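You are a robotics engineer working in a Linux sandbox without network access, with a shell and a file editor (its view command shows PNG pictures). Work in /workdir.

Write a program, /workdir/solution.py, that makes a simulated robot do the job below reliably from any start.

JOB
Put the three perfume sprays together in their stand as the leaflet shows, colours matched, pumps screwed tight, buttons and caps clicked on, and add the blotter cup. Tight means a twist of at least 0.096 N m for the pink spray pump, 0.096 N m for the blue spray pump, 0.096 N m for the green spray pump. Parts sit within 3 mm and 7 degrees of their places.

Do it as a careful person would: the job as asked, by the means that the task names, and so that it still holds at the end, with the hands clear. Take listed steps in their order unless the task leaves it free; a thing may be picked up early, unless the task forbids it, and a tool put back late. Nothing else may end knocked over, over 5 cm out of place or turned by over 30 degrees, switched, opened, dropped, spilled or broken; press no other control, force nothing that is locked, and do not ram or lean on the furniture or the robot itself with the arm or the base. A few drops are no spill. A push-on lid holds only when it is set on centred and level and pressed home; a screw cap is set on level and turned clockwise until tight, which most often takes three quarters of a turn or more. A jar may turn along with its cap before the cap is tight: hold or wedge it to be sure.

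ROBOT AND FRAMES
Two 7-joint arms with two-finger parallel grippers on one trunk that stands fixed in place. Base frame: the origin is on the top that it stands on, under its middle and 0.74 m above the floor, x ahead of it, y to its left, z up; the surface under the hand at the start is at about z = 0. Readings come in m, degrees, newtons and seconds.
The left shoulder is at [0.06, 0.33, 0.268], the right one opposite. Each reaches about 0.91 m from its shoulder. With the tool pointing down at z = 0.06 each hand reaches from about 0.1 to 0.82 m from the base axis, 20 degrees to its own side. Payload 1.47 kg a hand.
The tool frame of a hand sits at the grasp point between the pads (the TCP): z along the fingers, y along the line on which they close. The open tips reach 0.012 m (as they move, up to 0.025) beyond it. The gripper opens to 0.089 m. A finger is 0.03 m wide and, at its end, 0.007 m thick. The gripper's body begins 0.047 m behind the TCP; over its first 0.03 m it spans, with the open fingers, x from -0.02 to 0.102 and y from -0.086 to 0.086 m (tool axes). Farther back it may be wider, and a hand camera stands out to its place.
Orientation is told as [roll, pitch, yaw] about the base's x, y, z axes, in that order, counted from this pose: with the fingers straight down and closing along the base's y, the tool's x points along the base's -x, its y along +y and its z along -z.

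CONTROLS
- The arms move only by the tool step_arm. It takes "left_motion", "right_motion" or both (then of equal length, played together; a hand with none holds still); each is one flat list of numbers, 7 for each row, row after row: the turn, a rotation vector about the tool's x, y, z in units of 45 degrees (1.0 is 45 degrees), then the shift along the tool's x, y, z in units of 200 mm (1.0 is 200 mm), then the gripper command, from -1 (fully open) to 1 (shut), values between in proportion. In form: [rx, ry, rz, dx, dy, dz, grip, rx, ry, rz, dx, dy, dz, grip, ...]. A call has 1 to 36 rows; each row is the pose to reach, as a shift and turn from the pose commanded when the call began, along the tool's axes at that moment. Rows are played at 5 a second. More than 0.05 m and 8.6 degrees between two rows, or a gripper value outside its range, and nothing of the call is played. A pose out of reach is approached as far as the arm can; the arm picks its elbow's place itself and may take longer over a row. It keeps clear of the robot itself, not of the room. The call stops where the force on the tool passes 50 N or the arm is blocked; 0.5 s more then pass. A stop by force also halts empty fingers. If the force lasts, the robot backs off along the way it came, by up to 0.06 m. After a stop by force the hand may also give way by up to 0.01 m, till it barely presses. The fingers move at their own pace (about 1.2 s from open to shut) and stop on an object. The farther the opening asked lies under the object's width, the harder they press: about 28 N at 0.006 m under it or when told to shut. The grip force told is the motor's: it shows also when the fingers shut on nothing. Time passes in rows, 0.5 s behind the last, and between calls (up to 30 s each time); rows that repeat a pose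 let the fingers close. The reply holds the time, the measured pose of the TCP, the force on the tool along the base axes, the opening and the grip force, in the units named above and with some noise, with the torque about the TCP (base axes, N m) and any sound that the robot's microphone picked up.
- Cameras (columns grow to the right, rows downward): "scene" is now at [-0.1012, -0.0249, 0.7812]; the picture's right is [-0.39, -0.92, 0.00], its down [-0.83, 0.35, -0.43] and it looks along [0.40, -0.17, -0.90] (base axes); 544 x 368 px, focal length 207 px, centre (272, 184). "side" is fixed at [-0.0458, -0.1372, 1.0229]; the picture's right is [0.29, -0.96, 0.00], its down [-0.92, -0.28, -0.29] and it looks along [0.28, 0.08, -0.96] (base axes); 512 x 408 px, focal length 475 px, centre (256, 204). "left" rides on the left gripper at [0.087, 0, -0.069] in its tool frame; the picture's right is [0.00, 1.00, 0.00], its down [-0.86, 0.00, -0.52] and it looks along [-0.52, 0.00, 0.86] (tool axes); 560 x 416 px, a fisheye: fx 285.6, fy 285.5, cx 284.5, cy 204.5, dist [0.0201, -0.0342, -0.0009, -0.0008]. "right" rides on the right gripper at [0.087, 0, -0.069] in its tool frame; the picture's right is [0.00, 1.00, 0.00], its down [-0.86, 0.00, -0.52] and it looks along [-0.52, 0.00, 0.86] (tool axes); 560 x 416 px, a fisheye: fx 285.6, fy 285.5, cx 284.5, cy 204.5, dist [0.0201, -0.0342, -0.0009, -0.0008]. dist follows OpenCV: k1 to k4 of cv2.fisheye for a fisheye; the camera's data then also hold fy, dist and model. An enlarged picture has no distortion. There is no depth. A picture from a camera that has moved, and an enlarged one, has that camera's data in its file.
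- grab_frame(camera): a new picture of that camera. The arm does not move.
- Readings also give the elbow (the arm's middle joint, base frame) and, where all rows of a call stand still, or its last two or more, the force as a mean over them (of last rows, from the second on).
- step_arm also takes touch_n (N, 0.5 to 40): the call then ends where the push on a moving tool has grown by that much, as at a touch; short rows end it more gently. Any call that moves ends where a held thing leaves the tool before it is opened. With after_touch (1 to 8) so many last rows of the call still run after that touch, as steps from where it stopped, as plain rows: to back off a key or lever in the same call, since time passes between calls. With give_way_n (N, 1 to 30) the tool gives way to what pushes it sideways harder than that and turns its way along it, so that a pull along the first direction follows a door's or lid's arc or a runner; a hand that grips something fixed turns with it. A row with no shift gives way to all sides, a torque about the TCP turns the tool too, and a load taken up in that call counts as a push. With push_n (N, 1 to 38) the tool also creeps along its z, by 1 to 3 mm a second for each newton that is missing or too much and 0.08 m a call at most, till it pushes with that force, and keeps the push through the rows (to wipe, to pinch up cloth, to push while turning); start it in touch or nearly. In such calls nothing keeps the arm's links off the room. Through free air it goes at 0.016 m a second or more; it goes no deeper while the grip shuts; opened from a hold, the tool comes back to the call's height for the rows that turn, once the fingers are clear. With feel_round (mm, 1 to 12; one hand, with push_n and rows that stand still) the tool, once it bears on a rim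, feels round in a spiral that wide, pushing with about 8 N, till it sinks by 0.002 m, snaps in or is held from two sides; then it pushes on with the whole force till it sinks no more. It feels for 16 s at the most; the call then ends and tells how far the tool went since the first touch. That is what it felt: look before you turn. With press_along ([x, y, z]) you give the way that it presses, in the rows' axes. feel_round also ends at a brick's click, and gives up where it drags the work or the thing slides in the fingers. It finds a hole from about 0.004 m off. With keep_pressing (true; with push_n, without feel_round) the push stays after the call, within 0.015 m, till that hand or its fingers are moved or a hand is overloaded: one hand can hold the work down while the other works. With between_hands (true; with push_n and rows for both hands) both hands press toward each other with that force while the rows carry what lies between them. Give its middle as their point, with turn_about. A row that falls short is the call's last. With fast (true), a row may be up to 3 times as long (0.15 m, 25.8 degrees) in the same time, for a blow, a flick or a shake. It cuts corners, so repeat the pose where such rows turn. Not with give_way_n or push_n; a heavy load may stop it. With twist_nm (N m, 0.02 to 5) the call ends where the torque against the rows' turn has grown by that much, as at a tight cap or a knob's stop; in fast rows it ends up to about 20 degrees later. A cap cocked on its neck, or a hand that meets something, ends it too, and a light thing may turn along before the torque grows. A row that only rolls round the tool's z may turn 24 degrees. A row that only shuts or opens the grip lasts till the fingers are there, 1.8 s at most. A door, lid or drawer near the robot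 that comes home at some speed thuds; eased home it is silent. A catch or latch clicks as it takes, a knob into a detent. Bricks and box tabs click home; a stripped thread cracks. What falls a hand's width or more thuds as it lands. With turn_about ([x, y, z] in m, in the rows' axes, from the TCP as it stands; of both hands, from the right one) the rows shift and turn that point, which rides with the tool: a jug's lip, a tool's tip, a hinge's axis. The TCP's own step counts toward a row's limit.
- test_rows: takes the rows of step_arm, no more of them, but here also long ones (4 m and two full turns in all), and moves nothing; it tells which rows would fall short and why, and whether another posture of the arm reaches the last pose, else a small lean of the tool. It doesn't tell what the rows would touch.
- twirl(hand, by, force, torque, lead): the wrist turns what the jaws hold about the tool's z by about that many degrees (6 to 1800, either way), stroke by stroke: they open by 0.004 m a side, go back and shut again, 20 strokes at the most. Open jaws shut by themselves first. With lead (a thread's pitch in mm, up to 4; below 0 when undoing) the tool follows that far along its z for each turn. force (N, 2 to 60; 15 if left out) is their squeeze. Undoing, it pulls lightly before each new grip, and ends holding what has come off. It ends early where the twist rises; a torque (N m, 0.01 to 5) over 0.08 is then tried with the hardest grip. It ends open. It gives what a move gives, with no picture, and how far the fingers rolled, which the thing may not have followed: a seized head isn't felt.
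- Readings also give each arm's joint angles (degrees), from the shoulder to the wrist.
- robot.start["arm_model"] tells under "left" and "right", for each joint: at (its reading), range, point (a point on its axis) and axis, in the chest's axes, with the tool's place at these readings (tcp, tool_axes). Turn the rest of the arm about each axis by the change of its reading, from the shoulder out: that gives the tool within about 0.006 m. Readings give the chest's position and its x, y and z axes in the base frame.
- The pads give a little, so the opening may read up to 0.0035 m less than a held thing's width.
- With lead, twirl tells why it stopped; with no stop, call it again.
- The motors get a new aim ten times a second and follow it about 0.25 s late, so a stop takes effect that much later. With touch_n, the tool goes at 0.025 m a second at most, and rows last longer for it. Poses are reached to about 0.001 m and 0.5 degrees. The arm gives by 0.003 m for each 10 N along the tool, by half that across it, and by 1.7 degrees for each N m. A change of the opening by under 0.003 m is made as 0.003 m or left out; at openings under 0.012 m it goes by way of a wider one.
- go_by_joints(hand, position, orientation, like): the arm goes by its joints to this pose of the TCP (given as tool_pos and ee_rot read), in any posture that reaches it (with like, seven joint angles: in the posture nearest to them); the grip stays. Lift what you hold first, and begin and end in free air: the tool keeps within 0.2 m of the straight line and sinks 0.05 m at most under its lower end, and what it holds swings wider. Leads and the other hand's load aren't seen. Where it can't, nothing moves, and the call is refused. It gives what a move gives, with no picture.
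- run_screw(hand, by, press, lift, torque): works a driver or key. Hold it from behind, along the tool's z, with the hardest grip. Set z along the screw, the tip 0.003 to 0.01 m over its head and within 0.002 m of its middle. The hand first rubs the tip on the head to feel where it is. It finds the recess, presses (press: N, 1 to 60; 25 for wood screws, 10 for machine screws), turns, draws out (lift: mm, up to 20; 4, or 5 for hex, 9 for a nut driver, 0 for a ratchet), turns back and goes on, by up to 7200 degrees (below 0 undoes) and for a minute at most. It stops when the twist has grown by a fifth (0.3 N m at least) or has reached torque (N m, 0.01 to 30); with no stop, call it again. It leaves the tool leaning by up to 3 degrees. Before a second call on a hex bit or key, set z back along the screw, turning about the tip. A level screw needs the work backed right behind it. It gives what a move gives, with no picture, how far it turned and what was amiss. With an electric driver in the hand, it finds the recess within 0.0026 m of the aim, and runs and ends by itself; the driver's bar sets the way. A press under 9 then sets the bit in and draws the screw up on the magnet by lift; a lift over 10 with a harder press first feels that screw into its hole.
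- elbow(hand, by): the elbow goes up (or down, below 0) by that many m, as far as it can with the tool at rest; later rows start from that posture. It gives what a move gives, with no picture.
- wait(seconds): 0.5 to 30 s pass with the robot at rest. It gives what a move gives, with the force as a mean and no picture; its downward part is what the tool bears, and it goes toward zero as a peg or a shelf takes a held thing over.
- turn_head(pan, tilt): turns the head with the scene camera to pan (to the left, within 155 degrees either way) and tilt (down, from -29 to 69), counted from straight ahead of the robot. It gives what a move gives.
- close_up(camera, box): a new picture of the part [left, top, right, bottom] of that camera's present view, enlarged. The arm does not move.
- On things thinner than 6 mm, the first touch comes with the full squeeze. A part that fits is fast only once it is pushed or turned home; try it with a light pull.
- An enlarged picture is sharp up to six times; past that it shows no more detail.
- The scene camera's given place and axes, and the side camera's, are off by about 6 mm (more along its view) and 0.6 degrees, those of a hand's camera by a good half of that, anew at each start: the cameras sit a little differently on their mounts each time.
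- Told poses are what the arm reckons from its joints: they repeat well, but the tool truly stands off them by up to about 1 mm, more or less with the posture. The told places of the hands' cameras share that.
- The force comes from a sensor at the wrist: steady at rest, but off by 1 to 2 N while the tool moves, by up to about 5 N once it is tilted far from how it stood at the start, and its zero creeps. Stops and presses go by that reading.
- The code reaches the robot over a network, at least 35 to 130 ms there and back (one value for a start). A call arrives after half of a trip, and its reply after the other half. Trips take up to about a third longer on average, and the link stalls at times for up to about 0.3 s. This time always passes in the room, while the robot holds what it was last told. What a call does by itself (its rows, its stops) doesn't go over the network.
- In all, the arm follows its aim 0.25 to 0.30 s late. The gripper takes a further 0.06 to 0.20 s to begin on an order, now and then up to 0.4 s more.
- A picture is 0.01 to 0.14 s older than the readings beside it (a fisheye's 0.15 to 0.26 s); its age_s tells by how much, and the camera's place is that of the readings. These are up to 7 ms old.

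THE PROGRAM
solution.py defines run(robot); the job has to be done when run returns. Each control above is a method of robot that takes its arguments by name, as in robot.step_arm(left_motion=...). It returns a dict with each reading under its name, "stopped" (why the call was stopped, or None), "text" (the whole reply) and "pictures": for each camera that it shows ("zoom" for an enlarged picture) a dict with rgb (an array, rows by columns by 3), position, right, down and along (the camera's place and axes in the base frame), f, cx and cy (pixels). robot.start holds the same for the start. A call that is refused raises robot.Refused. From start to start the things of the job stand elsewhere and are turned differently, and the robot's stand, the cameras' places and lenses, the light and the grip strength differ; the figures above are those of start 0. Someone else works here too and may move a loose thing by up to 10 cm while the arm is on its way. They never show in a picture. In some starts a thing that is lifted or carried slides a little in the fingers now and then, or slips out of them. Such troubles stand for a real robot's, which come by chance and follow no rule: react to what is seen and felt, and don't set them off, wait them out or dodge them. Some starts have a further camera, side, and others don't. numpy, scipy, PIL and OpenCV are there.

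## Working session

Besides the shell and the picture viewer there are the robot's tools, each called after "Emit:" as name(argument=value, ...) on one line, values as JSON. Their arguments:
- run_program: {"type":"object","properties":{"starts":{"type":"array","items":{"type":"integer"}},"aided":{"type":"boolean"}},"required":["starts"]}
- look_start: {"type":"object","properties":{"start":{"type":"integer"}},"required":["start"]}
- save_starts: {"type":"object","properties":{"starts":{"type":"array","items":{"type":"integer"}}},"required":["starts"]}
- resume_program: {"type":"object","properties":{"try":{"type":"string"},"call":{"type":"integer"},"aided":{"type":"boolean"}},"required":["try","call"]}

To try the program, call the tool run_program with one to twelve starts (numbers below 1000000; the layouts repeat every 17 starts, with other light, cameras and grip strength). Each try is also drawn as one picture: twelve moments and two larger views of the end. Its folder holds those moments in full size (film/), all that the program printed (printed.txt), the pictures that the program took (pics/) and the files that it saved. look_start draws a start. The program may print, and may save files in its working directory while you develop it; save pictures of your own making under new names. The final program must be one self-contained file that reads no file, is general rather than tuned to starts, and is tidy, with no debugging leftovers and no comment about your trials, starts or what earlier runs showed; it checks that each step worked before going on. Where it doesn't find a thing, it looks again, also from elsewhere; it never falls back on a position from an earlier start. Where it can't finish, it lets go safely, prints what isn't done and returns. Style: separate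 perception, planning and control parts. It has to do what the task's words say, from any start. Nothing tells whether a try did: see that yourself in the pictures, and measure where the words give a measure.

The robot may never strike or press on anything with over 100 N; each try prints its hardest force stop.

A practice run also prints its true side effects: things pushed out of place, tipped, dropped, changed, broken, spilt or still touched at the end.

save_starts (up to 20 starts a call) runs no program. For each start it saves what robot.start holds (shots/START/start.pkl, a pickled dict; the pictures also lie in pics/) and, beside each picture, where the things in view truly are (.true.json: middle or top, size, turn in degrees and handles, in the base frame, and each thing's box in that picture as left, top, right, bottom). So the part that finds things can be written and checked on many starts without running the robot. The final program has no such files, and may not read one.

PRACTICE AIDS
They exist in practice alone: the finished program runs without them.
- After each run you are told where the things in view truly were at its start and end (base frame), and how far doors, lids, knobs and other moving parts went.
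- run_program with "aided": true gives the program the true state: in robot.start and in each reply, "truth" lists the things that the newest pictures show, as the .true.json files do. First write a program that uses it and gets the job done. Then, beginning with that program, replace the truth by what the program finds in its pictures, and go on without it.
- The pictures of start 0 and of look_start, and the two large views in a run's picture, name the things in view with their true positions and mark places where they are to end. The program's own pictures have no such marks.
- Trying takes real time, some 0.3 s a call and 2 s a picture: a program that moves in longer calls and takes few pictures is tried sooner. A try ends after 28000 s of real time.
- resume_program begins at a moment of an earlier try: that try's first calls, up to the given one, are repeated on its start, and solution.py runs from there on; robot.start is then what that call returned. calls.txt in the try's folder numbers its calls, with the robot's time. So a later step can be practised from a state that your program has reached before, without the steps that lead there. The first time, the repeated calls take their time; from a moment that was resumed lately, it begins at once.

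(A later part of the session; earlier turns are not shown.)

```bash
cd /workdir && cat src/50_kinematics.py src/55_route.py src/60_grasp.py
```

```text
# ----------------------------------------------------------------------------
# Planning: the arms' kinematics
# ----------------------------------------------------------------------------

class Chain:
    """One arm's joints (radians). Every method works on many postures at once."""

    LIMITS = np.radians([(-130, 130), (-75, 80), (-60, 60), (45, 170), (-150, 150), (-70, 135), (-155, 155)])

    def __init__(self, start, hand):
        model = start["arm_model"][hand]
        chest = frame(np.array(start["chest axes"]).T, start["chest position"])
        self.rest = np.radians(model["at"])
        self.points = transform(chest, model["point"])
        self.axes = unit(np.array(model["axis"]) @ chest[:3, :3].T)
        self.tool = chest @ frame(nearest_axes(np.transpose(model["tool_axes"])), model["tcp"])
        self.shoulder = self.points[1]
        self.sense = np.sign(self.axes[0, 2])

    def forward(self, joints):
        """Tool poses, and each joint's axis and a point on it."""
        spin, shift = np.tile(np.eye(3), (len(joints), 1, 1)), np.zeros((len(joints), 3))
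        axes, points = [], []
        for axis, point, angle in zip(self.axes, self.points, (joints - self.rest).T[..., None, None]):
            axes.append(spin @ axis)
            points.append(spin @ point + shift)
            cross = np.cross(np.eye(3), axis)
            spin = spin @ (np.eye(3) + np.sin(angle) * cross + (1 - np.cos(angle)) * (cross @ cross))
            shift = points[-1] - spin @ point
        poses = np.tile(np.eye(4), (len(joints), 1, 1))
        poses[:, :3, :3], poses[:, :3, 3] = spin, shift
        return poses @ self.tool, np.stack(axes, 1), np.stack(points, 1)

    def first_guess(self, goals):
        """Elbow up, arm turned toward the wrist, camera turned as the goal has it."""
        wrist = goals[:, :3, 3] - 0.2 * goals[:, :3, 2] - self.shoulder
        azimuth = heading(wrist.T)
        camera_side = goals[:, :3, 0] + goals[:, :3, 2] * (goals[:, 2, 0] / (1 - goals[:, 2, 2] + 1e-6))[:, None]
        joints = np.tile([0.0, -10, 0, 120, 0, 50, 0], (len(goals), 1))
        joints[:, 0] = self.sense * azimuth
        joints[:, 6] = -self.sense * wrap(heading(camera_side.T) - azimuth)
        return np.radians(joints)

    def solve(self, goals, guess=None, steps=30, plain=True):
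        """Postures for the goals, and which of them are reached. A plain one keeps the limits and has the elbow up."""
        goals = np.asarray(goals)
        joints = self.first_guess(goals) if guess is None else np.array(guess)
        for step in range(steps):
            joints = np.clip(joints, *self.LIMITS.T) if plain else joints
            poses, axes, points = self.forward(joints)
            twist = Rotation.from_matrix(goals[:, :3, :3] @ poses[:, :3, :3].swapaxes(1, 2)).as_rotvec()
            error = np.hstack([goals[:, :3, 3] - poses[:, :3, 3], 0.3 * twist])
            slopes = np.concatenate([np.cross(axes, poses[:, None, :3, 3] - points), 0.3 * axes], axis=2)
            change = joints * (0, 0, -0.3 * (plain and step < steps - 6), 0, 0, 0, 0)
            rest = error[..., None] - slopes.swapaxes(1, 2) @ change[..., None]
            change += (slopes @ np.linalg.solve(slopes.swapaxes(1, 2) @ slopes + 2e-4 * np.eye(6), rest))[..., 0]
            joints = joints + change * 0.5 / np.maximum(np.abs(change).max(axis=1, keepdims=True), 0.5)
        return joints, np.linalg.norm(error, axis=1) < 0.0005

    def links(self, joints):
        """Balls that cover wrist and forearm: centres and radii."""
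        poses, axes, points = self.forward(joints)
        elbow, wrist = points[:, 3], points[:, 5]
        back = axes[:, 4] * np.sign(np.sum(axes[:, 4] * (elbow - wrist), axis=1, keepdims=True))
        centres = ([poses[:, :3, 3] - depth * poses[:, :3, 2] for depth in (0.2, 0.23, 0.26)]
                   + [wrist + side * axes[:, 5] for side in (-0.025, 0.025)]
                   + [wrist + length * back for length in np.arange(1, 7) * 0.05])
        return np.stack(centres, axis=1), np.array([0.045] * 3 + [0.05] * 2 + [0.055] * 6)

    def strain(self, joints):
        """Grows as a posture nears the joints' limits."""
        room = np.degrees(np.minimum(joints - self.LIMITS[:, 0], self.LIMITS[:, 1] - joints))
        return (ramp(room, 25, 0) ** 2).sum(axis=1) + 0.2 * (joints[:, 4] ** 2 + 0.2 * joints[:, 6] ** 2)


# ----------------------------------------------------------------------------
# Planning: clearance and routes
# ----------------------------------------------------------------------------

CRUISE = 0.36
PLUMB_LIFT = 0.08    # a route goes straight up and comes straight down by at least this much
WALL_GAP = 0.04
OWN_BODY = ("mast", "base")    # the robot keeps its arms off these by itself
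STATIONS = ((-70, 0.26), (-42, 0.40), (-25, 0.24), (-15, 0.46), (20, 0.42),
            (-10, 0.22, 0, 90), (10, 0.22, 0, -90), (30, 0.24), (70, 0.3))
PARKING = (50, 0.42, 0)
TUCKED = np.radians([25, -15, -75, 107, -15, 84, 0])    # parked, with the shoulder's bulge turned to the rear


def station_pose(chain, azimuth, radius, lean=20, twist=0):
    """A place to look from. The azimuth and the hand's twist count outward, away from the other arm."""
    side = np.sign(chain.shoulder[1])
    return frame(tool_axes(side * (azimuth + twist) + 180, lean),
                 chain.shoulder * (1, 1, 0) + turn(Z, side * azimuth) @ (radius, 0, CRUISE))


def carried(poses, points):
    """The points, given in a moving frame, at each of its poses."""
    poses = np.asarray(poses)
    return points @ poses[:, :3, :3].swapaxes(1, 2) + poses[:, None, :3, 3]


@functools.lru_cache(maxsize=None)
def finger_skin(*openings):
    """Points on the fingers, the closer together the nearer the tips."""
    return np.vstack([solid.skin(0.004 if k < 4 else 0.009)
                      for opening in openings for k, solid in enumerate(finger_solids(opening))])


BODY_SKIN = np.vstack([solid.skin(0.014) for solid in GRIPPER_BODY])


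def body_clearance(world, tools, ignored=(), coarseness=1):
    """For each tool pose, the room round the gripper's body and camera, less an allowance."""
    points = carried(tools, BODY_SKIN[::coarseness])
    return np.minimum(world.clearance(points, ignored), points[..., 2]).min(axis=1) - 0.004


def own_clearance(world, tools, opening):
    """For each tool pose, the room left before the robot holds its fingers back from its own body."""
    balls = np.array([(0, side * y, z) for y, z in ((0.026 + 0.45 * opening, -0.045), (0.004 + 0.5 * opening, 0.012))
                      for side in (-1, 1)])
    distances = np.min([fixture.distance(carried(tools, balls)) for fixture in world.fixtures], axis=0)
    return (distances - (0.042, 0.042, 0.022, 0.022)).min(axis=1)


def link_clearance(world, chain, joints, ignored=()):
    """For each posture, the room round wrist and forearm, less an allowance."""
    centres, radii = chain.links(joints)
    return (np.minimum(world.clearance(centres, ignored, 0.1), centres[..., 2]) - radii).min(axis=1) - 0.008


def wrist_clearance(world, tools):
    """For each tool pose, the room round the wrist, on whichever side of the tool's axis the robot may put it."""
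    return world.clearance(carried(tools, Cylinder.ring(0.08, -0.247, 12)), OWN_BODY, 0.1).min(axis=1) - 0.05


def is_cramped(world, chain, joints, goal):
    """Whether the arm, going on from this posture to the goal and a little past it, comes nearer to things than planned."""
    goals = [goal, goal @ frame(origin=0.06 * Z)]
    own, plain = (link_clearance(world, chain, postures, OWN_BODY).min()
                  for postures, _ in (chain.solve(goals, [joints] * 2, plain=False), chain.solve(goals)))
    return own < min(plain - 0.008, 0)


def raised(chain, pose, height, guess):
    """The pose lifted to this height, and the posture there. High up, a pose near it that is within reach will do."""
    lifted = shifted(pose, (height - pose[2, 3]) * Z)
    joints = np.clip(chain.solve([lifted], [guess])[0], *chain.LIMITS.T)
    nearest = chain.forward(joints)[0][0]
    return nearest if gap_between(nearest, lifted)[0] < height - pose[2, 3] - PLUMB_LIFT else lifted, joints[0]


def swing(world, chain, ends, end_postures, skin, shortcut):
    """Poses and postures on the arc between the ends, drawn in by up to the shortcut and kept well off the wall."""
    first, last = end_postures
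    shares = np.linspace(0, 1, 2 + int(np.abs(last - first).max() / 0.1))[:, None]
    postures = first + shares * (last - first)
    poses = chain.forward(postures)[0]
    poses[:, 2, 3] = np.linspace(ends[0][2, 3], ends[1][2, 3], len(poses))
    centres, radii = chain.links(postures)
    wrists = (centres[:, 0] - chain.shoulder) * (1, 1, 0)
    spare = np.linalg.norm(wrists, axis=1, keepdims=True) - 0.32
    inward = unit(wrists) * np.clip(spare, 0, shortcut * np.sin(np.pi * shares))
    fronts = np.hstack([carried(poses, np.vstack([skin, BODY_SKIN]))[..., 0], centres[..., 0] + radii])
    inward[:, 0] = np.maximum(inward[:, 0], fronts.max(axis=1) + WALL_GAP - world.back)
    poses[:, :3, 3] -= inward
    poses[[0, -1]] = ends
    return poses, chain.solve(poses, postures, 8)[0]


def plan_route(world, chain, joints, start, goal, openings, held=None):
    """Poses that lead up no higher than need be, across and down to the goal; and the posture there.

    held is the thing in the hand, placed in the tool's frame.
    """
    ignored = (held.name,) if held else ()
    load = [transform(held.pose, solid.skin(0.01)) for solid in held.solids] if held else []
    skin = np.vstack([finger_skin(*np.round(openings, 2))[::3]] + load)
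    levels = np.array([start[2, 3], np.clip(start[2, 3], goal[2, 3], goal[2, 3] + 0.06)])
    guesses = joints, chain.solve([goal])[0][0]
    for height, shortcut in itertools.product([*np.arange(levels.min(), CRUISE, 0.03), CRUISE], (0, 0.2)):
        heights = np.maximum(levels, height)
        ends, end_postures = zip(*[raised(chain, *end) for end in zip((start, goal), heights, guesses)])
        across, postures = swing(world, chain, ends, end_postures, skin, shortcut)
        points = carried(across, skin)
        room = np.min([np.minimum(world.clearance(points, ignored), points[..., 2]).min(axis=1), wrist_clearance(world, across),
                       body_clearance(world, across, ignored), link_clearance(world, chain, postures, ignored)], axis=0)
        if room.min() > 0.018 or (room.min() > 0.006 and room.min() >= min(room[0], room[-1]) - 0.001):
            break
    rise, fall = [shifted(pose, min(z - pose[2, 3], PLUMB_LIFT) * Z) for pose, z in zip((start, goal), heights)]
    return [rise, *across, fall, goal], end_postures[1]


# ----------------------------------------------------------------------------
# Planning: how to hold a part where it lies and where it is to go
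# ----------------------------------------------------------------------------

SPINS = np.array([frame(turn(Z, angle)) for angle in range(0, 360, 15)])
UPWARD = np.outer((0.04, 0.09, 0.15), Z)
# The tool's axes in a part's frame, for pads that bear on its sides or on its ends.
SIDEWAYS = [tool_axes(0, lean) for lean in range(-165, 181, 15)]
ENDWAYS = [turn(X, angle) @ FINGERS_DOWN for angle in (-90, 90)]

# Where the pads may bear: a stretch along the part's axis, the width there, the tool's axes, the spins that suit, a cost.
GRIP_SITES = {
    "bottle": [(0.022, 0.05, 0.0238, SIDEWAYS, SPINS[::12], 0), (0.022, 0.05, 0.0358, SIDEWAYS, SPINS[6::12], 0.1),
               (0.0305, 0.0305, BOTTLE_TOP, ENDWAYS, SPINS, 3)],
    "pump": [(0, COLLAR_TOP, 0.0242, SIDEWAYS, SPINS, 0), (COLLAR_TOP, CROWN_TOP, 0.0168, SIDEWAYS, SPINS, 2.5),
             (TUBE_END, TUBE_END + 0.016, 0.003, SIDEWAYS, SPINS, 3.5), (0.023, STEM_TOP, 0.0038, SIDEWAYS, SPINS, 3.5),
             (-0.00285, -0.00285, STEM_TOP - TUBE_END, ENDWAYS, SPINS, 5)],
    "button": [(0, 0.013, 0.013, SIDEWAYS, SPINS, 0), (0.0065, 0.0065, 0.013, ENDWAYS, SPINS, 1.5)],
    "cap": [(0, 0.027, 0.024, SIDEWAYS, SPINS, 0), (0.0135, 0.0135, 0.027, ENDWAYS, SPINS, 1.5)],
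    "cup": [(0.022, 0.052, 0.0336, SIDEWAYS, SPINS, 0)],
}

# pose: the tool in the part's frame, before it is spun about the part's axis
# family: the same for grips that differ only in the part's place in the pads
Grip = collections.namedtuple("Grip", "cost family pose width spins")
# empty, loaded: the ways out from the tool's pose, as offsets, without and with the part
Hold = collections.namedtuple("Hold", "cost tool opening empty loaded")
# goal: the part at the pose that it is taken to
Transfer = collections.namedtuple("Transfer", "cost hand grip pick place goal")
Visit = collections.namedtuple("Visit", "hand hold")


def grip_pose(axes, height, width, across, depth):
    """The tool's pose at which the part's axis, at this height, lies so far across the pads and so deep in them."""
    return frame(axes, height * Z - axes @ (across, 0, fingertip(width) - depth))


@functools.lru_cache(maxsize=None)
def grips_for(kind):
    """Every sound way to hold this kind of part; the more of it lies well inside the pads, the cheaper."""
    part, grips = Thing(kind, pose=frame()), []
    for site, (low, high, width, attitudes, spins, cost) in enumerate(GRIP_SITES[kind]):
        line = np.outer(np.linspace(low, high, 20), Z)
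        skin = np.vstack([finger_skin(width), BODY_SKIN + 0.003 * Z])
        for (k, axes), across, depth in itertools.product(enumerate(attitudes), np.arange(-4, 5) * 0.003,
                                                          (1.5, 3, 4.5, 6, 7.5, 9, 10.5, 13, 16)):
            pose = grip_pose(axes, (low + high) / 2, width, across, depth / 1000)
            x, _, z = transform(inverse(pose), line).T
            inside = ramp(np.abs(x), 0.0145, 0.010) * ramp(fingertip(width) - z, 0.0005, 0.005)
            borne = inside.mean() * max((high - low) / 0.022, 1)
            if borne > 0.4 and part.distance(transform(pose, skin)).min() > -0.0002:
                grips.append(Grip(cost + 2.5 * (1 - min(borne, 1)) + 25 * abs(across) + 0.01 * abs(depth - 11),
                                  (site, k), pose, width, spins))
    return grips


def working_grip(part):
    """From straight above: round a pump's collar to screw it, else with shut fingertips on the top to press it."""
    height, width = (0.002, 0.0242) if part.kind == "pump" else (part.vertices[:, 2].max(), 0.0)
    return Grip(0, None, grip_pose(FINGERS_DOWN, height, width, 0, 0), width, SPINS)


def clamped(part, tool, meant):
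    """The part in the tool's frame, once the pads have centred and squared it to the pose that was meant."""
    seen = inverse(tool) @ part.pose
    pivot, middle = (transform(pose, part.solids[0].centre) for pose in (meant, seen))
    pitch = Rotation.from_matrix(seen[:3, :3] @ meant[:3, :3].T).as_rotvec() * Y
    return part.at(nudged(meant, np.append((middle - pivot) * (1, 0, 1), pitch), pivot))


def crowding(room):
    return 2.5 * ramp(room, 0.007, 0.0012) ** 2 if room > 0.0012 else np.inf


class Berth:
    """The ways in which one arm can hold a part at one pose.

    With a lift the part gets there straight down from that high; without, it has to be got out.
    vetoes are tool poses at which the arm has failed.
    """

    def __init__(self, world, hand, chain, vetoes, part, grips, lift, cost):
        self.world, self.hand, self.part, self.lift, self.vetoes = world, hand, part, lift, vetoes
        self.ignored = (part.name,)
        self.load = transform(part.pose, np.vstack([solid.skin(0.004) for solid in part.solids]))
        samples = {grip.family: grip for grip in sorted(grips, key=lambda grip: -grip.cost)}
        tools = [part.pose @ grip.spins @ grip.pose for grip in samples.values()]
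        costs = cost + self.rate(chain, np.concatenate(tools))
        self.rough = dict(zip(samples, np.split(costs, np.cumsum([len(spun) for spun in tools]))))
        self.least = {family: costs.min() for family, costs in self.rough.items()}
        self.holds = {}

    def off_vetoes(self, tools, reach):
        """For each tool pose, the least turn (degrees) to a veto within reach of it."""
        angles = np.full(len(tools), 180.0)
        for veto in self.vetoes:
            cosines = (np.einsum("nij,ij->n", tools[:, :3, :3], veto[:3, :3]) - 1) / 2
            near = np.linalg.norm(tools[:, :3, 3] - veto[:3, 3], axis=1) < reach
            angles[near] = np.minimum(angles, np.degrees(np.arccos(np.clip(cosines, -1, 1))))[near]
        return angles

    def rate(self, chain, tools):
        """The cost of posture, tilt and view at each tool pose; the exact place in the pads hardly bears on them."""
        tilt = np.degrees(np.arccos(np.clip(-tools[:, 2, 2], -1, 1)))
        sight = tools[:, :3, :3] @ unit((0.087, 0, -0.085))
        costs = 0.5 * (tilt / 45) ** 2 + 1.2 * ramp(sight[:, 2], 0.55, 0.1) + 1.5 * ramp(self.off_vetoes(tools, 0.04), 40, 0)
        live = (tilt < 92) & (np.abs(tools[:, 2, 1]) < 0.55)
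        if live.any():
            live[live] = body_clearance(self.world, tools[live], self.ignored, 5) > -0.012
        if live.any():
            joints, reached = chain.solve(tools[live])
            room = link_clearance(self.world, chain, joints, self.ignored)
            backed_off = tools[live]
            backed_off[:, :3, 3] += 0.04 * Z - 0.05 * backed_off[:, :3, 2]
            costs[live] += 1.5 * ~chain.solve(backed_off, joints, 8)[1]
            costs[live] += ramp(wrist_clearance(self.world, tools[live]), 0.005, -0.015) * (tilt[live] > 40)
            costs[live] += np.where(reached & (room > 0), chain.strain(joints) + ramp(room, 0.02, 0) ** 2
                                    + self.blocked(tools[live]), np.inf)
        return np.where(live, costs, np.inf)

    def blocked(self, tools):
        """A cost for each tool pose from which the camera can't see the part."""
        eyes = carried(tools, np.array([(0.087, 0, -0.069)]))
        middle = transform(self.part.pose, self.part.solids[0].centre)
        rays = middle + unit(eyes - middle) * np.arange(0.015, 0.09, 0.005)[:, None]
        return ramp(self.world.clearance(rays, self.ignored).min(axis=1), 0.005, -0.002) * 1.5

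    def finger_room(self, tools, opening, around_part):
        """The room round the fingers at each tool pose; none where they come too near the table."""
        points, room = carried(tools, finger_skin(opening)), np.full(len(tools), -1.0)
        aloft = points[..., 2].min(axis=1) > 0.0018
        if aloft.any():
            room[aloft] = np.minimum(self.world.clearance(points[aloft], self.ignored, 0.01).min(axis=1),
                                     own_clearance(self.world, tools[aloft], opening))
            if around_part:
                room[aloft] = np.minimum(room[aloft], self.part.distance(points[aloft]).min(axis=1) + 0.001)
        return room

    def way_out(self, tool, opening, ways, loaded):
        """The roomiest of the ways (lists of offsets), earlier ones preferred, with its cost."""
        best = (np.inf, None)
        for k, way in enumerate(ways):
            corners = [np.zeros(3), *way]
            offsets = np.vstack([np.linspace(a, b, 2 + int(np.linalg.norm(b - a) / 0.008))[1:]
                                 for a, b in zip(corners, corners[1:])] + [way[-1] + UPWARD])
            tools = np.array([shifted(tool, offset) for offset in offsets])
            room = self.finger_room(tools, opening, not loaded).min()
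            if room > 0.0012 and loaded and not self.lift:
                room = min(room, 0.002 + self.world.clearance(self.load + offsets[:, None], self.ignored, 0.01).min())
            if room > 0.0012 and body_clearance(self.world, tools, self.ignored).min() > 0:
                best = min(best, (crowding(room) + 0.3 * min(k, 2), way), key=lambda option: option[0])
            if best[0] < 0.3 * (k + 1):
                break
        return best

    def hold(self, grip, bound=np.inf):
        """The best spin, opening and ways in and out for this grip; None if there is none within the bound."""
        best, searched = self.holds.get(id(grip), (None, 0))
        if best is None and searched < bound:
            best = self.search(grip, bound)
            self.holds[id(grip)] = best, bound
        return best if best and best.cost < bound else None

    def search(self, grip, bound):
        rough = self.rough[grip.family]
        rough, tools = rough[rough < bound], self.part.pose @ grip.spins[rough < bound] @ grip.pose
        fitting = (self.finger_room(tools, grip.width, False) > 0.0012) & (self.off_vetoes(tools, 0.015) > 7)
        if not fitting.any():
            return None
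        rough, tools = rough[fitting], tools[fitting]
        body = body_clearance(self.world, tools, self.ignored)
        costs = np.where(body > 0, rough + ramp(body, 0.015, 0) ** 2, np.inf)
        options = []
        for opening in (grip.width + 0.014, grip.width + 0.006) if grip.width else (0.0,):
            room = self.finger_room(tools, opening, bool(grip.width))
            options += [(cost, crowding(free), tool, opening) for cost, free, tool in zip(costs, room, tools)]
        best = None
        for cost, tight, tool, opening in sorted(options, key=lambda option: option[0] + option[1]):
            if cost + tight >= bound:
                break
            level = [unit(way * (1, 1, 0)) for way in (-tool[:3, 2], tool[:3, 0], -tool[:3, 0], tool[:3, 1], -tool[:3, 1])]
            ways = [[-0.06 * tool[:3, 2]], [0.06 * Z]] + [[0.04 * way, 0.04 * way + 0.03 * Z] for way in level[:3]]
            empty_cost, empty = self.way_out(tool, opening, ways, False)
            if cost + max(tight, empty_cost) >= bound:
                continue
            ways = [[(self.lift or 0.06) * Z]]
            if not self.lift:
                ways += [[0.003 * Z, 0.003 * Z + 0.035 * way, 0.06 * Z + 0.035 * way] for way in level]
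            loaded_cost, loaded = self.way_out(tool, grip.width, ways, True)
            cost += max(tight, empty_cost, loaded_cost)
            if cost < bound:
                best, bound = Hold(cost, tool, opening, empty, loaded), cost
        return best


def usable_grips(berths):
    """The grips that at least one of the berths doesn't rule out at a glance."""
    return [grip for grip in grips_for(berths[0].part.kind) if any(berth.least[grip.family] < np.inf for berth in berths)]


def best_transfer(sources, targets, grips, bound):
    """The cheapest way for one hand to take the part from one of its berths to another; or None."""
    options = [(grip.cost, source.least[grip.family], target.least[grip.family], grip, source, target)
               for source, target in itertools.product(sources, targets) if source.hand == target.hand for grip in grips]
    best = None
    for cost, least_pick, least_place, grip, source, target in sorted(options, key=lambda option: sum(option[:3])):
        if cost + least_pick + least_place >= bound - 0.05:
            break
        pick = source.hold(grip, bound - cost - least_place)
        place = pick and target.hold(grip, bound - cost - pick.cost)
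        if place:
            best = Transfer(cost + pick.cost + place.cost, source.hand, grip, pick, place, target.part)
            bound = best.cost
    return best
```

```bash
cd /workdir && cat src/65_plan.py src/70_arm.py src/75_crew.py
```

```text
# ----------------------------------------------------------------------------
# Planning: where each part belongs, and how to get it there
# ----------------------------------------------------------------------------

# Heights of a part's foot over the pocket's floor: when it is home, when it rests loose, and when it meets its seat.
# Up to leeway over loose, it can't be resting on a rim. drops: how far over its lowest place a hand may leave it.
Seat = collections.namedtuple("Seat", "home loose rim leeway drops")
SEATS = {
    "bottle": Seat(0.0, 0.0, STAND_TOP - POCKET_FLOOR, 0.007, (0,)),
    "pump": Seat(COLLAR_HOME, COLLAR_HOME + 0.006, BOTTLE_TOP - TUBE_END, 0.006, (0, 0.002, 0.004)),
    "button": Seat(COLLAR_HOME + CROWN_TOP, COLLAR_HOME + 0.0261, COLLAR_HOME + STEM_TOP, 0.001, (0, 0.003)),
    "cap": Seat(COLLAR_HOME + COLLAR_TOP, COLLAR_HOME + 0.0145, COLLAR_HOME + CROWN_TOP + 0.013, 0.003, (0, 0.002)),
    "cup": Seat(0.0, 0.0, STAND_TOP - POCKET_FLOOR, 0.007, (0,)),
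}
PUSH_ON = ("button", "cap")


def support_of(part):
    """The name of the thing that tells where the part's seat is."""
    return f"{part.colour} pump" if part.kind in PUSH_ON else "stand"


def seat_pose(world, part, height):
    support = world[support_of(part)]
    if support.kind == "stand":
        return support.pose @ frame(origin=(world.pockets.get(part.colour, CUP_POCKET), 0, POCKET_FLOOR + height))
    return shifted(support.pose, (height - COLLAR_HOME) * Z)


def seat_offset(world, part):
    return transform(inverse(seat_pose(world, part, 0)), part.pose[:3, 3])


def is_on_seat(world, part):
    if support_of(part) not in world:
        return False
    seat, (x, y, z) = SEATS[part.kind], seat_offset(world, part)
    return np.hypot(x, y) < 0.003 and seat.home - 0.003 < z < seat.loose + 0.005 and angle_between(part.axis, Z) < 10


def loose_near(world, part, reach):
    """The other parts of the kit that lie loose within reach of this one, the nearest first."""
    loose = [thing for thing in world.others(part.name) if thing.kind in SEATS and not is_on_seat(world, thing)]
    gaps = {thing: np.linalg.norm(thing.centre - part.centre) for thing in loose}
    return sorted((thing for thing in loose if gaps[thing] < reach), key=gaps.get)


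def sight_on_seat(world, part, view):
    """The part as this view shows it on its seat, between home and loose; or None. A cocked part counts as loose."""
    seat, model = SEATS[part.kind], part.as_seated()
    others = world.others(part.name, "stand", *[f"{part.colour} {kind}" for kind in ("pump", "button") if part.kind == "cap"])
    places = [model.at(seat_pose(world, part, height)) for height in np.linspace(seat.home, seat.loose + 0.001, 15)]
    fit = max((fit_across(place, view, others, 0.002) for place in places[::7]), key=lambda fit: fit.agreement)
    sight = unit(model.at(fit.pose).centre - view.eye)
    misses = [np.linalg.norm(np.cross(place.centre - view.eye, sight)) for place in places]
    if fit.agreement > (0.3 if part.kind == "cup" else 0.45) and min(misses) < 0.0035:
        return part.at(places[np.argmin(misses)].pose)
    cocked = fit_across(slide_to_outline(places[-1], [view], others, 0.009), view, others, 0.003, 6)
    return part.at(places[-1].pose) if seat.loose and cocked.agreement > (0.5 if part.kind == "pump" else 0.7) else None


def open_spots(world, part, goal, shunned, count=8):
    """Places on the table with much room round them, near the part and its goal, and away from the shunned poses."""
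    places = Chart((0.1, -0.6), (0.55, 0.75), 0.025).places().reshape(-1, 3)
    low, high = (world.clearance(places + z * Z, (part.name,), 0.2) for z in (0.005, 0.15))
    detour = sum(np.linalg.norm((places - end) * (1, 1, 0), axis=1) for end in (part.centre, goal))
    merits = np.where(low > part.radius + 0.015, ramp(low, 0, 0.09) + ramp(high, 0.05, 0.22) - detour, -np.inf)
    for pose in shunned:
        merits[np.linalg.norm(places - pose[:3, 3], axis=1) < 0.06] -= 0.5
    spots = []
    while len(spots) < count and np.isfinite(merits.max()):
        spots.append(places[np.argmax(merits)])
        merits[np.linalg.norm(places - spots[-1], axis=1) < 0.09] = -np.inf
    return spots


def resting_places(part, spot):
    """The part at the spot in each way that it can be set down: standing, lying, or on its head."""
    yaws = [turn(Z, yaw) for yaw in range(0, 360, 30)]
    standing = yaws[:{"bottle": 6, "pump": 0}.get(part.kind, 1)]
    sides = (0, 90) if part.kind == "bottle" else (0,)
    lying = [yaw @ turn(Y, 90) @ turn(Z, side) for yaw in yaws for side in sides]
    return [rested(part, axes, spot, 0.0) for axes in standing + lying + [turn(X, 180)] * (part.kind in PUSH_ON)]


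def leaning_places(rest):
    """Poses from which a button that is let go tips over into this one."""
    hinges = [turn(Z, yaw) @ Y for yaw in range(0, 360, 30)] if rest.axis[2] > 0.5 else [np.cross(Z, rest.axis)]
    return [rested(rest, turn(hinge, 30) @ rest.pose[:3, :3], rest.centre, 0.0) for hinge in hinges]


class Planner:
    DEAREST = 16.0       # a plan that costs more is not tried
    GOOD_ENOUGH = 5.5    # a direct plan below this cost is taken at once

    def __init__(self, world, chains):
        self.world, self.chains = world, chains
        self.vetoes = {hand: [] for hand in chains}
        self.busy_hand = HANDS[0]
        self.set_downs = collections.Counter()

    def forgive(self):
        for vetoes in self.vetoes.values():
            vetoes.clear()

    def berths(self, part, lift=None, cost=0.0, grips=None, hands=HANDS):
        return [Berth(self.world, hand, self.chains[hand], self.vetoes[hand], part, grips or grips_for(part.kind),
                      lift, cost + 0.15 * (hand != self.busy_hand)) for hand in hands]

    def transfer(self, part):
        """The next move: the part onto its seat or to a better place on the table, else a neighbour out of its way; or None."""
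        seat = SEATS[part.kind]
        sources = self.berths(part)
        lowest = seat.home if part.kind in PUSH_ON else seat.loose
        targets = [berth for drop in seat.drops for berth in self.berths(
            part.at(seat_pose(self.world, part, lowest + drop)), seat.rim + 0.008 - lowest - drop, 400 * drop)]
        best = best_transfer(sources, targets, grips_for(part.kind), self.DEAREST)
        if best and best.cost < self.GOOD_ENOUGH + 2 * self.set_downs[part.name]:
            return best
        spots = open_spots(self.world, part, targets[0].part.centre, sum(self.vetoes.values(), []))
        if self.can_pick(sources):
            best = self.detour(sources, targets, spots, best) or self.step_aside(sources, spots)
        for neighbour in loose_near(self.world, part, 0.08):
            if not best and self.can_pick(sources := self.berths(neighbour)):
                best = self.step_aside(sources, [spot for spot in spots if np.linalg.norm(spot - part.centre) > 0.12])
        return best

    def can_pick(self, sources):
        return any(berth.hold(grip, self.DEAREST) for grip in usable_grips(sources) for berth in sources)

    def set_down(self, sources, rest, bound):
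        """The cheapest move to a place on the table. The fingers are too wide to turn a button all the way there."""
        tipped = rest.kind == "button" and abs(rest.axis[2] - sources[0].part.axis[2]) > 0.5
        places = leaning_places(rest) if tipped else [rest]
        grips = usable_grips(sources)
        targets = [berth for place in places for berth in self.berths(place, 0.03, grips=grips)]
        return best_transfer(sources, targets, grips, min(bound, self.DEAREST))

    def detour(self, sources, targets, spots, best):
        """The first of two moves by way of one of the spots, if they beat the best move so far."""
        bound = best.cost if best else 2 * self.DEAREST
        hands = sorted({berth.hand for berth in targets if usable_grips([berth])})
        grips = usable_grips(targets)
        for tried, spot in enumerate(spots):
            if tried > 2 and best:
                break
            onward = [(best_transfer(self.berths(rest, grips=grips, hands=hands), targets, grips, min(bound - 2, self.DEAREST)), rest)
                      for rest in resting_places(sources[0].part, spot)]
            for second, rest in sorted((pair for pair in onward if pair[0]), key=lambda pair: pair[0].cost)[:6]:
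                first = self.set_down(sources, rest, bound - second.cost - 1.5)
                if first:
                    best, bound = first, first.cost + second.cost + 1.5
        return best

    def step_aside(self, sources, spots):
        """Any move that takes the part into the open, as upright as it can be got; or None."""
        best = None
        for tried, spot in enumerate(spots):
            for rest in resting_places(sources[0].part, spot) if tried < 3 or not best else []:
                lying = 4 * (1 - rest.axis[2])
                move = self.set_down(sources, rest, best.cost - lying if best else np.inf)
                best = move._replace(cost=move.cost + lying) if move else best
        return best

    def visit(self, part):
        """The hand and the hold with which to work on a part where it sits; or None."""
        grip = working_grip(part)
        visits = [Visit(berth.hand, berth.hold(grip, self.DEAREST)) for berth in self.berths(part, 0.001, grips=[grip])]
        return min((visit for visit in visits if visit.hold), key=lambda visit: visit.hold.cost, default=None)

    def put_down(self, hand, part, grip):
        """A place on the table for the part in the hand: the part there and the hold; or None."""
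        for spot in open_spots(self.world, part, self.chains[hand].shoulder + 0.35 * X, self.vetoes[hand]):
            holds = [(rest, self.berths(rest, 0.03, grips=[grip], hands=[hand])[0].hold(grip, self.DEAREST))
                     for rest in resting_places(part, spot)]
            if any(hold for _, hold in holds):
                return min((pair for pair in holds if pair[1]), key=lambda pair: pair[1].cost)
        return None


# ----------------------------------------------------------------------------
# Control: one arm with its gripper and camera
# ----------------------------------------------------------------------------

class Trouble(Exception):
    """A step did not go as planned. The message tells what was seen."""


class Blocked(Trouble):
    """An arm did not get to where it was sent."""


class Dropped(Trouble):
    """A part has left the fingers."""


class Link:
    """Calls the robot, and keeps its latest readings and what it heard."""

    def __init__(self, robot):
        self.robot = robot
        self.readings = robot.start
        self.sounds = []

    def call(self, control, **arguments):
        try:
            reply = getattr(self.robot, control)(**arguments)
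        except self.robot.Refused as refusal:
            raise Blocked(f"{control} was refused: {refusal}") from refusal
        if "left_tool_pos" in reply:
            self.readings = reply
        self.sounds += [line for line in reply["text"].splitlines() if line.startswith("heard")]
        return reply

    def clicked(self):
        return any("snap" in sound or "click" in sound for sound in self.sounds)


class Arm:
    ROWS_PER_CALL = 20
    GIVE = 0.0005      # metres by which the arm yields to each newton
    OUTWARD = 0.42     # a push downward also drives the hand away from the shoulder, by this share

    def __init__(self, link, hand):
        self.link, self.hand = link, hand
        self.chain = Chain(link.robot.start, hand)
        self.lens = link.robot.start["pictures"][hand]
        self.aim = self.pose
        self.asked_opening = self.opening
        self.told_mounts = [inverse(self.pose) @ camera_pose(self.lens)]
        self.mount = self.told_mounts[0]
        self.table_tone = None

    def read(self, name):
        return np.array(self.link.readings[f"{self.hand}_{name}"], float)

    @property
    def pose(self):
        axes = Rotation.from_euler("xyz", self.read("ee_rot"), degrees=True).as_matrix()
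        return frame(axes @ FINGERS_DOWN, self.read("tool_pos"))

    @property
    def joints(self):
        return np.radians(self.read("joint angles"))

    @property
    def opening(self):
        return float(self.read("grip_width"))

    @property
    def force(self):
        return self.read("mean force" if f"{self.hand}_mean force" in self.link.readings else "ft_force")

    def rows(self, poses):
        steps = inverse(self.aim) @ np.array(poses)
        turns = Rotation.from_matrix(steps[:, :3, :3]).as_rotvec(degrees=True)
        for before, after in zip(turns, turns[1:]):
            if np.linalg.norm(after - before) > 180:
                after -= 360 * unit(after)
        rows = np.column_stack([turns / 45, steps[:, :3, 3] / 0.2,
                                np.full(len(poses), np.clip(1 - 2 * self.asked_opening / FULL_OPENING, -1, 1))])
        return {f"{self.hand}_motion": rows.ravel().tolist()}

    def play(self, poses, **guards):
        """Send the poses as rows. Returns why the robot stopped short, or None."""
        for first in range(0, len(poses), self.ROWS_PER_CALL):
            batch = poses[first:first + self.ROWS_PER_CALL]
            stopped = self.link.call("step_arm", **self.rows(batch), **guards)["stopped"]
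            self.aim = self.pose if stopped else batch[-1]
            if stopped and "left the tool" in stopped:
                raise Dropped(f"the part slipped out of the {self.hand} hand")
            if stopped:
                return stopped
        return None

    def move(self, *poses, stride=0.04, slack=0.004):
        """Go through free air, and come to rest at the last pose, or within the slack of it."""
        stopped = self.play(subdivide([self.aim, *poses], stride, 8) + [poses[-1]] * 2)
        distance, angle = gap_between(self.pose, poses[-1])
        self.aim = blend(self.aim, self.pose, 1.0 if distance > 0.004 or angle > 2.5 else 0.5)
        if stopped or distance > slack or angle > 625 * slack:
            raise Blocked(f"the {self.hand} arm fell short of a pose ({stopped or 'no stop was told'})")

    def settle(self, pose):
        """Go to a pose close by, and correct till it is met closely."""
        for _ in range(3):
            self.move(pose, stride=0.01)
            distance, angle = gap_between(self.pose, pose)
            if distance < 0.0006 and angle < 0.6:
                return

    def feel(self, pose, newtons, stride=0.005):
        """Go slowly toward the pose. Returns whether something was touched on the way."""
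        stopped = self.play(subdivide([self.aim, pose], stride, 4) + [pose] * 2, touch_n=newtons)
        if stopped and "force on the tool changed" not in stopped:
            raise Blocked(f"the {self.hand} arm was stopped: {stopped}")
        return bool(stopped)

    def push(self, newtons, floor, until=lambda: False):
        """Push straight down with up to this force, the TCP going no lower than floor, then ease off."""
        start = self.pose[:3, 3]
        inward = unit((self.chain.shoulder - start) * (1, 1, 0))
        self.play([self.aim] * 2)
        zero, force, correction, hardest = self.force, np.zeros(3), np.zeros(3), 0.0
        for _ in range(40):
            sink = np.clip((newtons - force[2]) * self.GIVE * 1.2, 0.001, 0.0025)
            step = correction - sink * Z + inward * sink * self.OUTWARD * (force[2] > 1 or newtons > 15)
            stopped = self.play([shifted(self.aim, step)] * 3)
            force = self.force - zero
            hardest = max(hardest, force[2])
            if stopped or hardest >= newtons or self.pose[2, 3] <= floor or until():
                break
            drift = (self.pose[:3, 3] - start) * (0.7 if newtons > 15 else 0)
            correction = (0.7 * self.GIVE * force - drift) * (1, 1, 0)
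        reached = self.pose
        self.play([blend(self.aim, reached, share) for share in (0.35, 0.7, 1, 1, 1)])
        return hardest

    def grip(self, opening):
        self.asked_opening = opening
        self.play([self.aim] * 2)
        return self.opening

    def reaches(self, route, *last):
        """The robot's own word on whether it can follow the route and go on to the last poses."""
        poses = [route[k] for k in np.unique(np.linspace(0, len(route) - 1, 32).round().astype(int))] + list(last)
        return "every row is in reach" in self.link.call("test_rows", **self.rows(poses))["text"]

    def take_posture(self, pose, joints=None):
        """Go to the pose with the joints near the given ones, or with the elbow plainly up."""
        joints = self.chain.solve([pose])[0][0] if joints is None else joints
        angles = Rotation.from_matrix(pose[:3, :3] @ FINGERS_DOWN).as_euler("xyz", degrees=True)
        stopped = self.link.call("go_by_joints", hand=self.hand, position=pose[:3, 3].tolist(),
                                 orientation=angles.tolist(), like=np.degrees(joints).tolist())["stopped"]
        self.aim = self.pose
        if stopped:
            raise Blocked(f"the {self.hand} arm was stopped: {stopped}")

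    def twirl(self, degrees, torque):
        """Screw in what lies between the fingers. Returns whether the torque was reached."""
        reply = self.link.call("twirl", hand=self.hand, by=degrees, force=20, torque=torque, lead=THREAD_PITCH * 1000)
        self.aim, self.asked_opening = self.pose, self.opening
        return "rose to the torque" in (reply["stopped"] or "")

    def look(self, point=None, radius=None):
        """A close-up of a ball round the point, or with no point the widest square picture."""
        middle, half = np.array([self.lens["cx"], self.lens["cy"]]), np.inf
        size = np.array(self.lens["rgb"].shape[1::-1])
        if point is not None:
            local = transform(inverse(self.pose @ self.mount), point)
            middle = middle + self.lens["f"] * np.radians(angle_between(local, Z)) * unit(local[:2])
            half = self.lens["f"] * radius / np.linalg.norm(local)
        half = np.clip(half, 45, size.min() / 2)
        middle = np.clip(middle, half, size - half)
        box = np.concatenate([middle - half, middle + half]).round().astype(int).tolist()
        picture = self.link.call("close_up", camera=self.hand, box=box)["pictures"]["zoom"]
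        self.told_mounts.append(inverse(self.pose) @ camera_pose(picture))
        told = np.median(self.told_mounts, axis=0)
        tool = camera_pose(picture) @ inverse(frame(nearest_axes(told[:3, :3]), told[:3, 3]))
        return View(picture, self.hand, tool, self.mount, self.opening, self.table_tone)

    def calibrate(self):
        """Find the camera's true place from its view of the fingers. Returns whether that worked."""
        self.table_tone = self.table_tone or self.look().table
        views = []
        for opening in (0.085, 0.05, 0.02):
            self.grip(opening)
            views.append(self.look(transform(self.pose, 0.01 * Z), 0.016 + opening / 2))
        mount, agreement = fit_mount(views, self.told_mounts[-1])
        self.grip(0.0)
        if agreement > 0.4:
            self.mount = mount
        return agreement > 0.4


# ----------------------------------------------------------------------------
# Control: moving about and looking for things
# ----------------------------------------------------------------------------

class Crew:
    """Both arms and what they know of the table. One arm works while the other waits aside."""

    def __init__(self, robot):
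        self.link = Link(robot)
        self.arms = {hand: Arm(self.link, hand) for hand in HANDS}
        self.world = World([arm.chain.shoulder for arm in self.arms.values()])
        self.held = {}

    def route(self, arm, goal):
        held = self.held.get(arm.hand)
        openings = (arm.opening, arm.opening if held else arm.asked_opening)
        return plan_route(self.world, arm.chain, arm.joints, arm.aim, goal, openings, held)[0]

    def first_out_of_reach(self, arm, holds):
        """The first of the holds that the robot says it can't get to, taking them one after the other; or None."""
        poses, joints = [arm.aim], arm.joints
        for hold in holds:
            above = shifted(hold.tool, hold.loaded[-1] + 0.04 * Z)
            route, joints = plan_route(self.world, arm.chain, joints, poses[-1], above, (hold.opening,))
            poses += route
            outside = shifted(hold.tool, hold.empty[-1])
            if not arm.reaches(poses, shifted(outside, 0.04 * Z), outside, hold.tool):
                return hold
        return None

    def travel(self, arm, goal):
        """Take the hand to the goal over everything that stands between."""
        poses = self.route(arm, goal)
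        if not arm.reaches(poses):
            self.unwind(arm)
            poses = self.route(arm, goal)
            if not arm.reaches(poses):
                raise Blocked(f"the {arm.hand} arm can't reach a pose")
        arm.move(*poses[:-2], slack=0.015)
        if goal[2, 3] < TALLEST and is_cramped(self.world, arm.chain, arm.joints, goal):
            self.unwind(arm)
            raise Blocked(f"the posture that the {arm.hand} arm took leaves it too little room")
        if gap_between(arm.pose, goal)[0] > 0.003:
            arm.move(*poses[-2:], slack=0.005)

    def unwind(self, arm):
        """Bring the arm into its plain posture, high up and far from the wall. Returns whether it had to move."""
        plain = shifted(station_pose(arm.chain, 0, 0.28, 0), 0.06 * Z)
        distance, angle = gap_between(arm.pose, plain)
        if distance < 0.01 and angle < 5:
            return False
        arm.move(*self.route(arm, frame(arm.aim[:3, :3], plain[:3, 3])), slack=0.08)
        arm.take_posture(plain)
        return True

    def park(self, arm):
        aside = station_pose(arm.chain, *PARKING)
        if gap_between(arm.pose, aside)[0] > 0.02:
            self.travel(arm, aside)
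        if arm.joints[0] < 0:
            with contextlib.suppress(Blocked):
                arm.take_posture(aside, TUCKED)

    def make_way_for(self, arm):
        """Park the other arm, and make this one ready if it is parked."""
        for other in self.arms.values():
            if other is not arm:
                self.park(other)
        if gap_between(arm.pose, station_pose(arm.chain, *PARKING))[0] < 0.02 and arm.joints[0] > 0:
            arm.take_posture(arm.aim)

    def prepare(self):
        """Raise both hands, and find out how their cameras sit."""
        for arm in self.arms.values():
            arm.move(shifted(arm.pose, (CRUISE - arm.pose[2, 3]) * Z))
        for arm in self.arms.values():
            self.make_way_for(arm)
            for station in STATIONS[:3]:
                self.travel(arm, station_pose(arm.chain, *station))
                if arm.calibrate():
                    break

    def sweep(self, stops):
        """A wide view from each (arm, pose) that can be reached."""
        views = []
        for arm, pose in stops:
            with contextlib.suppress(Blocked):
                self.make_way_for(arm)
                self.travel(arm, pose)
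                if arm.opening > 0.005:
                    arm.grip(0.0)
                views.append(arm.look())
        return views

    def zoom(self, views, targets):
        """Go back to where the views showed each (points, count) best. Returns each target's close-ups."""
        chosen = [best_views(views, points, self.world.others(), count) for points, count in targets]
        close_ups = [[] for _ in targets]
        for view in reversed(views):
            arm, wanted = self.arms[view.hand], [k for k, best in enumerate(chosen) if view in best]
            with contextlib.suppress(Blocked):
                if wanted:
                    self.make_way_for(arm)
                    self.travel(arm, view.tool)
                for k in wanted:
                    close_ups[k].append(arm.look(targets[k][0].mean(axis=0), 0.075))
        return close_ups

    def survey(self, wanted, stops, area, propped=False):
        """Look for the wanted parts, and for stand and holder while they are not known. Returns the views."""
        world, views = self.world, self.sweep(stops)
        if not views:
            raise Blocked("no place to look from can be reached")
        slabs = [] if world.pockets else [find_slab(kind, views, world.fixtures) for kind in ("stand", "holder")]
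        slabs = [world.put(slab) for slab in slabs if slab]
        spots = find_spots(sorted({part.solids[0].paint for part in wanted}), views, area, world.others())
        ball = lattice(0.012, 0.012, 3) + 0.02 * Z
        targets = [(place + ball, 4) for _, place in spots]
        targets += [(transform(slab.pose, [(x * along, y * 0.039, 0.014) for along in (0.03, 0.06, 0.09)]), 3)
                    for slab in slabs for x in (-1, 1) for y in (-1, 1)]
        close_ups = self.zoom(views, targets)
        for k, slab in enumerate(slabs):
            near = sum(close_ups[len(spots) + 4 * k:][:4], [])
            slab = world.put(slab.at(fit_slab(slab, near, world.others(), 0.003).pose))
            reading = slab.kind == "stand" and read_strips(slab, near, world.others(slab.name))
            if reading:
                world.put(reading[0])
                world.pockets = reading[1]
        sightings = [sighting for (paint, place), near in zip(spots, close_ups) if len(near) > 1
                     for sighting in sight_parts([part for part in wanted if part.solids[0].paint == paint],
                                                 place, near, world.others(), propped)]
        for part in choose_parts(sightings, world.others()):
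            world.put(part)
        return views + sum(close_ups, [])

    def map_table(self, views):
        """Make the views agree with each other, then measure all things again and map the rest."""
        world = self.world
        for arm in self.arms.values():
            own = [view for view in views if view.hand == arm.hand]
            arm.mount = refine_mount(own, arm.mount, list(world.things.values()), world.others())
            for view in own:
                view.set_mount(arm.mount)
        for thing in list(world.things.values()):
            slab = thing.kind in ("stand", "holder")
            points = transform(thing.pose, thing.vertices[::4])
            near = [view for view in views if view.shows(points).any()] if slab else best_views(
                views, points, world.others(thing.name), 6)
            fit = fit_slab(thing, near, world.others(), 0.003) if slab else fit_part(thing, near, world.others(), 0.003, 5)
            world.put(thing.at(fit.pose))
        world.clutter = Clutter.carve(views, world.others())
        world.back = find_far_edge(views)

    def stations(self, turned=0, near=None):
        """Every station of both arms, or those with the best view near a place. turned (degrees) gives other ones."""
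        stops = [(arm, station_pose(arm.chain, azimuth + turned * (azimuth < 60), *rest))
                 for arm in reversed(self.arms.values()) for azimuth, *rest in STATIONS]
        if near is None:
            return stops
        previews = [View(arm.lens, arm.hand, pose, arm.mount, 0.0, None) for arm, pose in stops]
        best = best_views(previews, near * (1, 1, 0) + lattice(0.06, 0.03), self.world.fixtures, 6)
        return [stop for stop, preview in zip(stops, previews) if preview in best]
```

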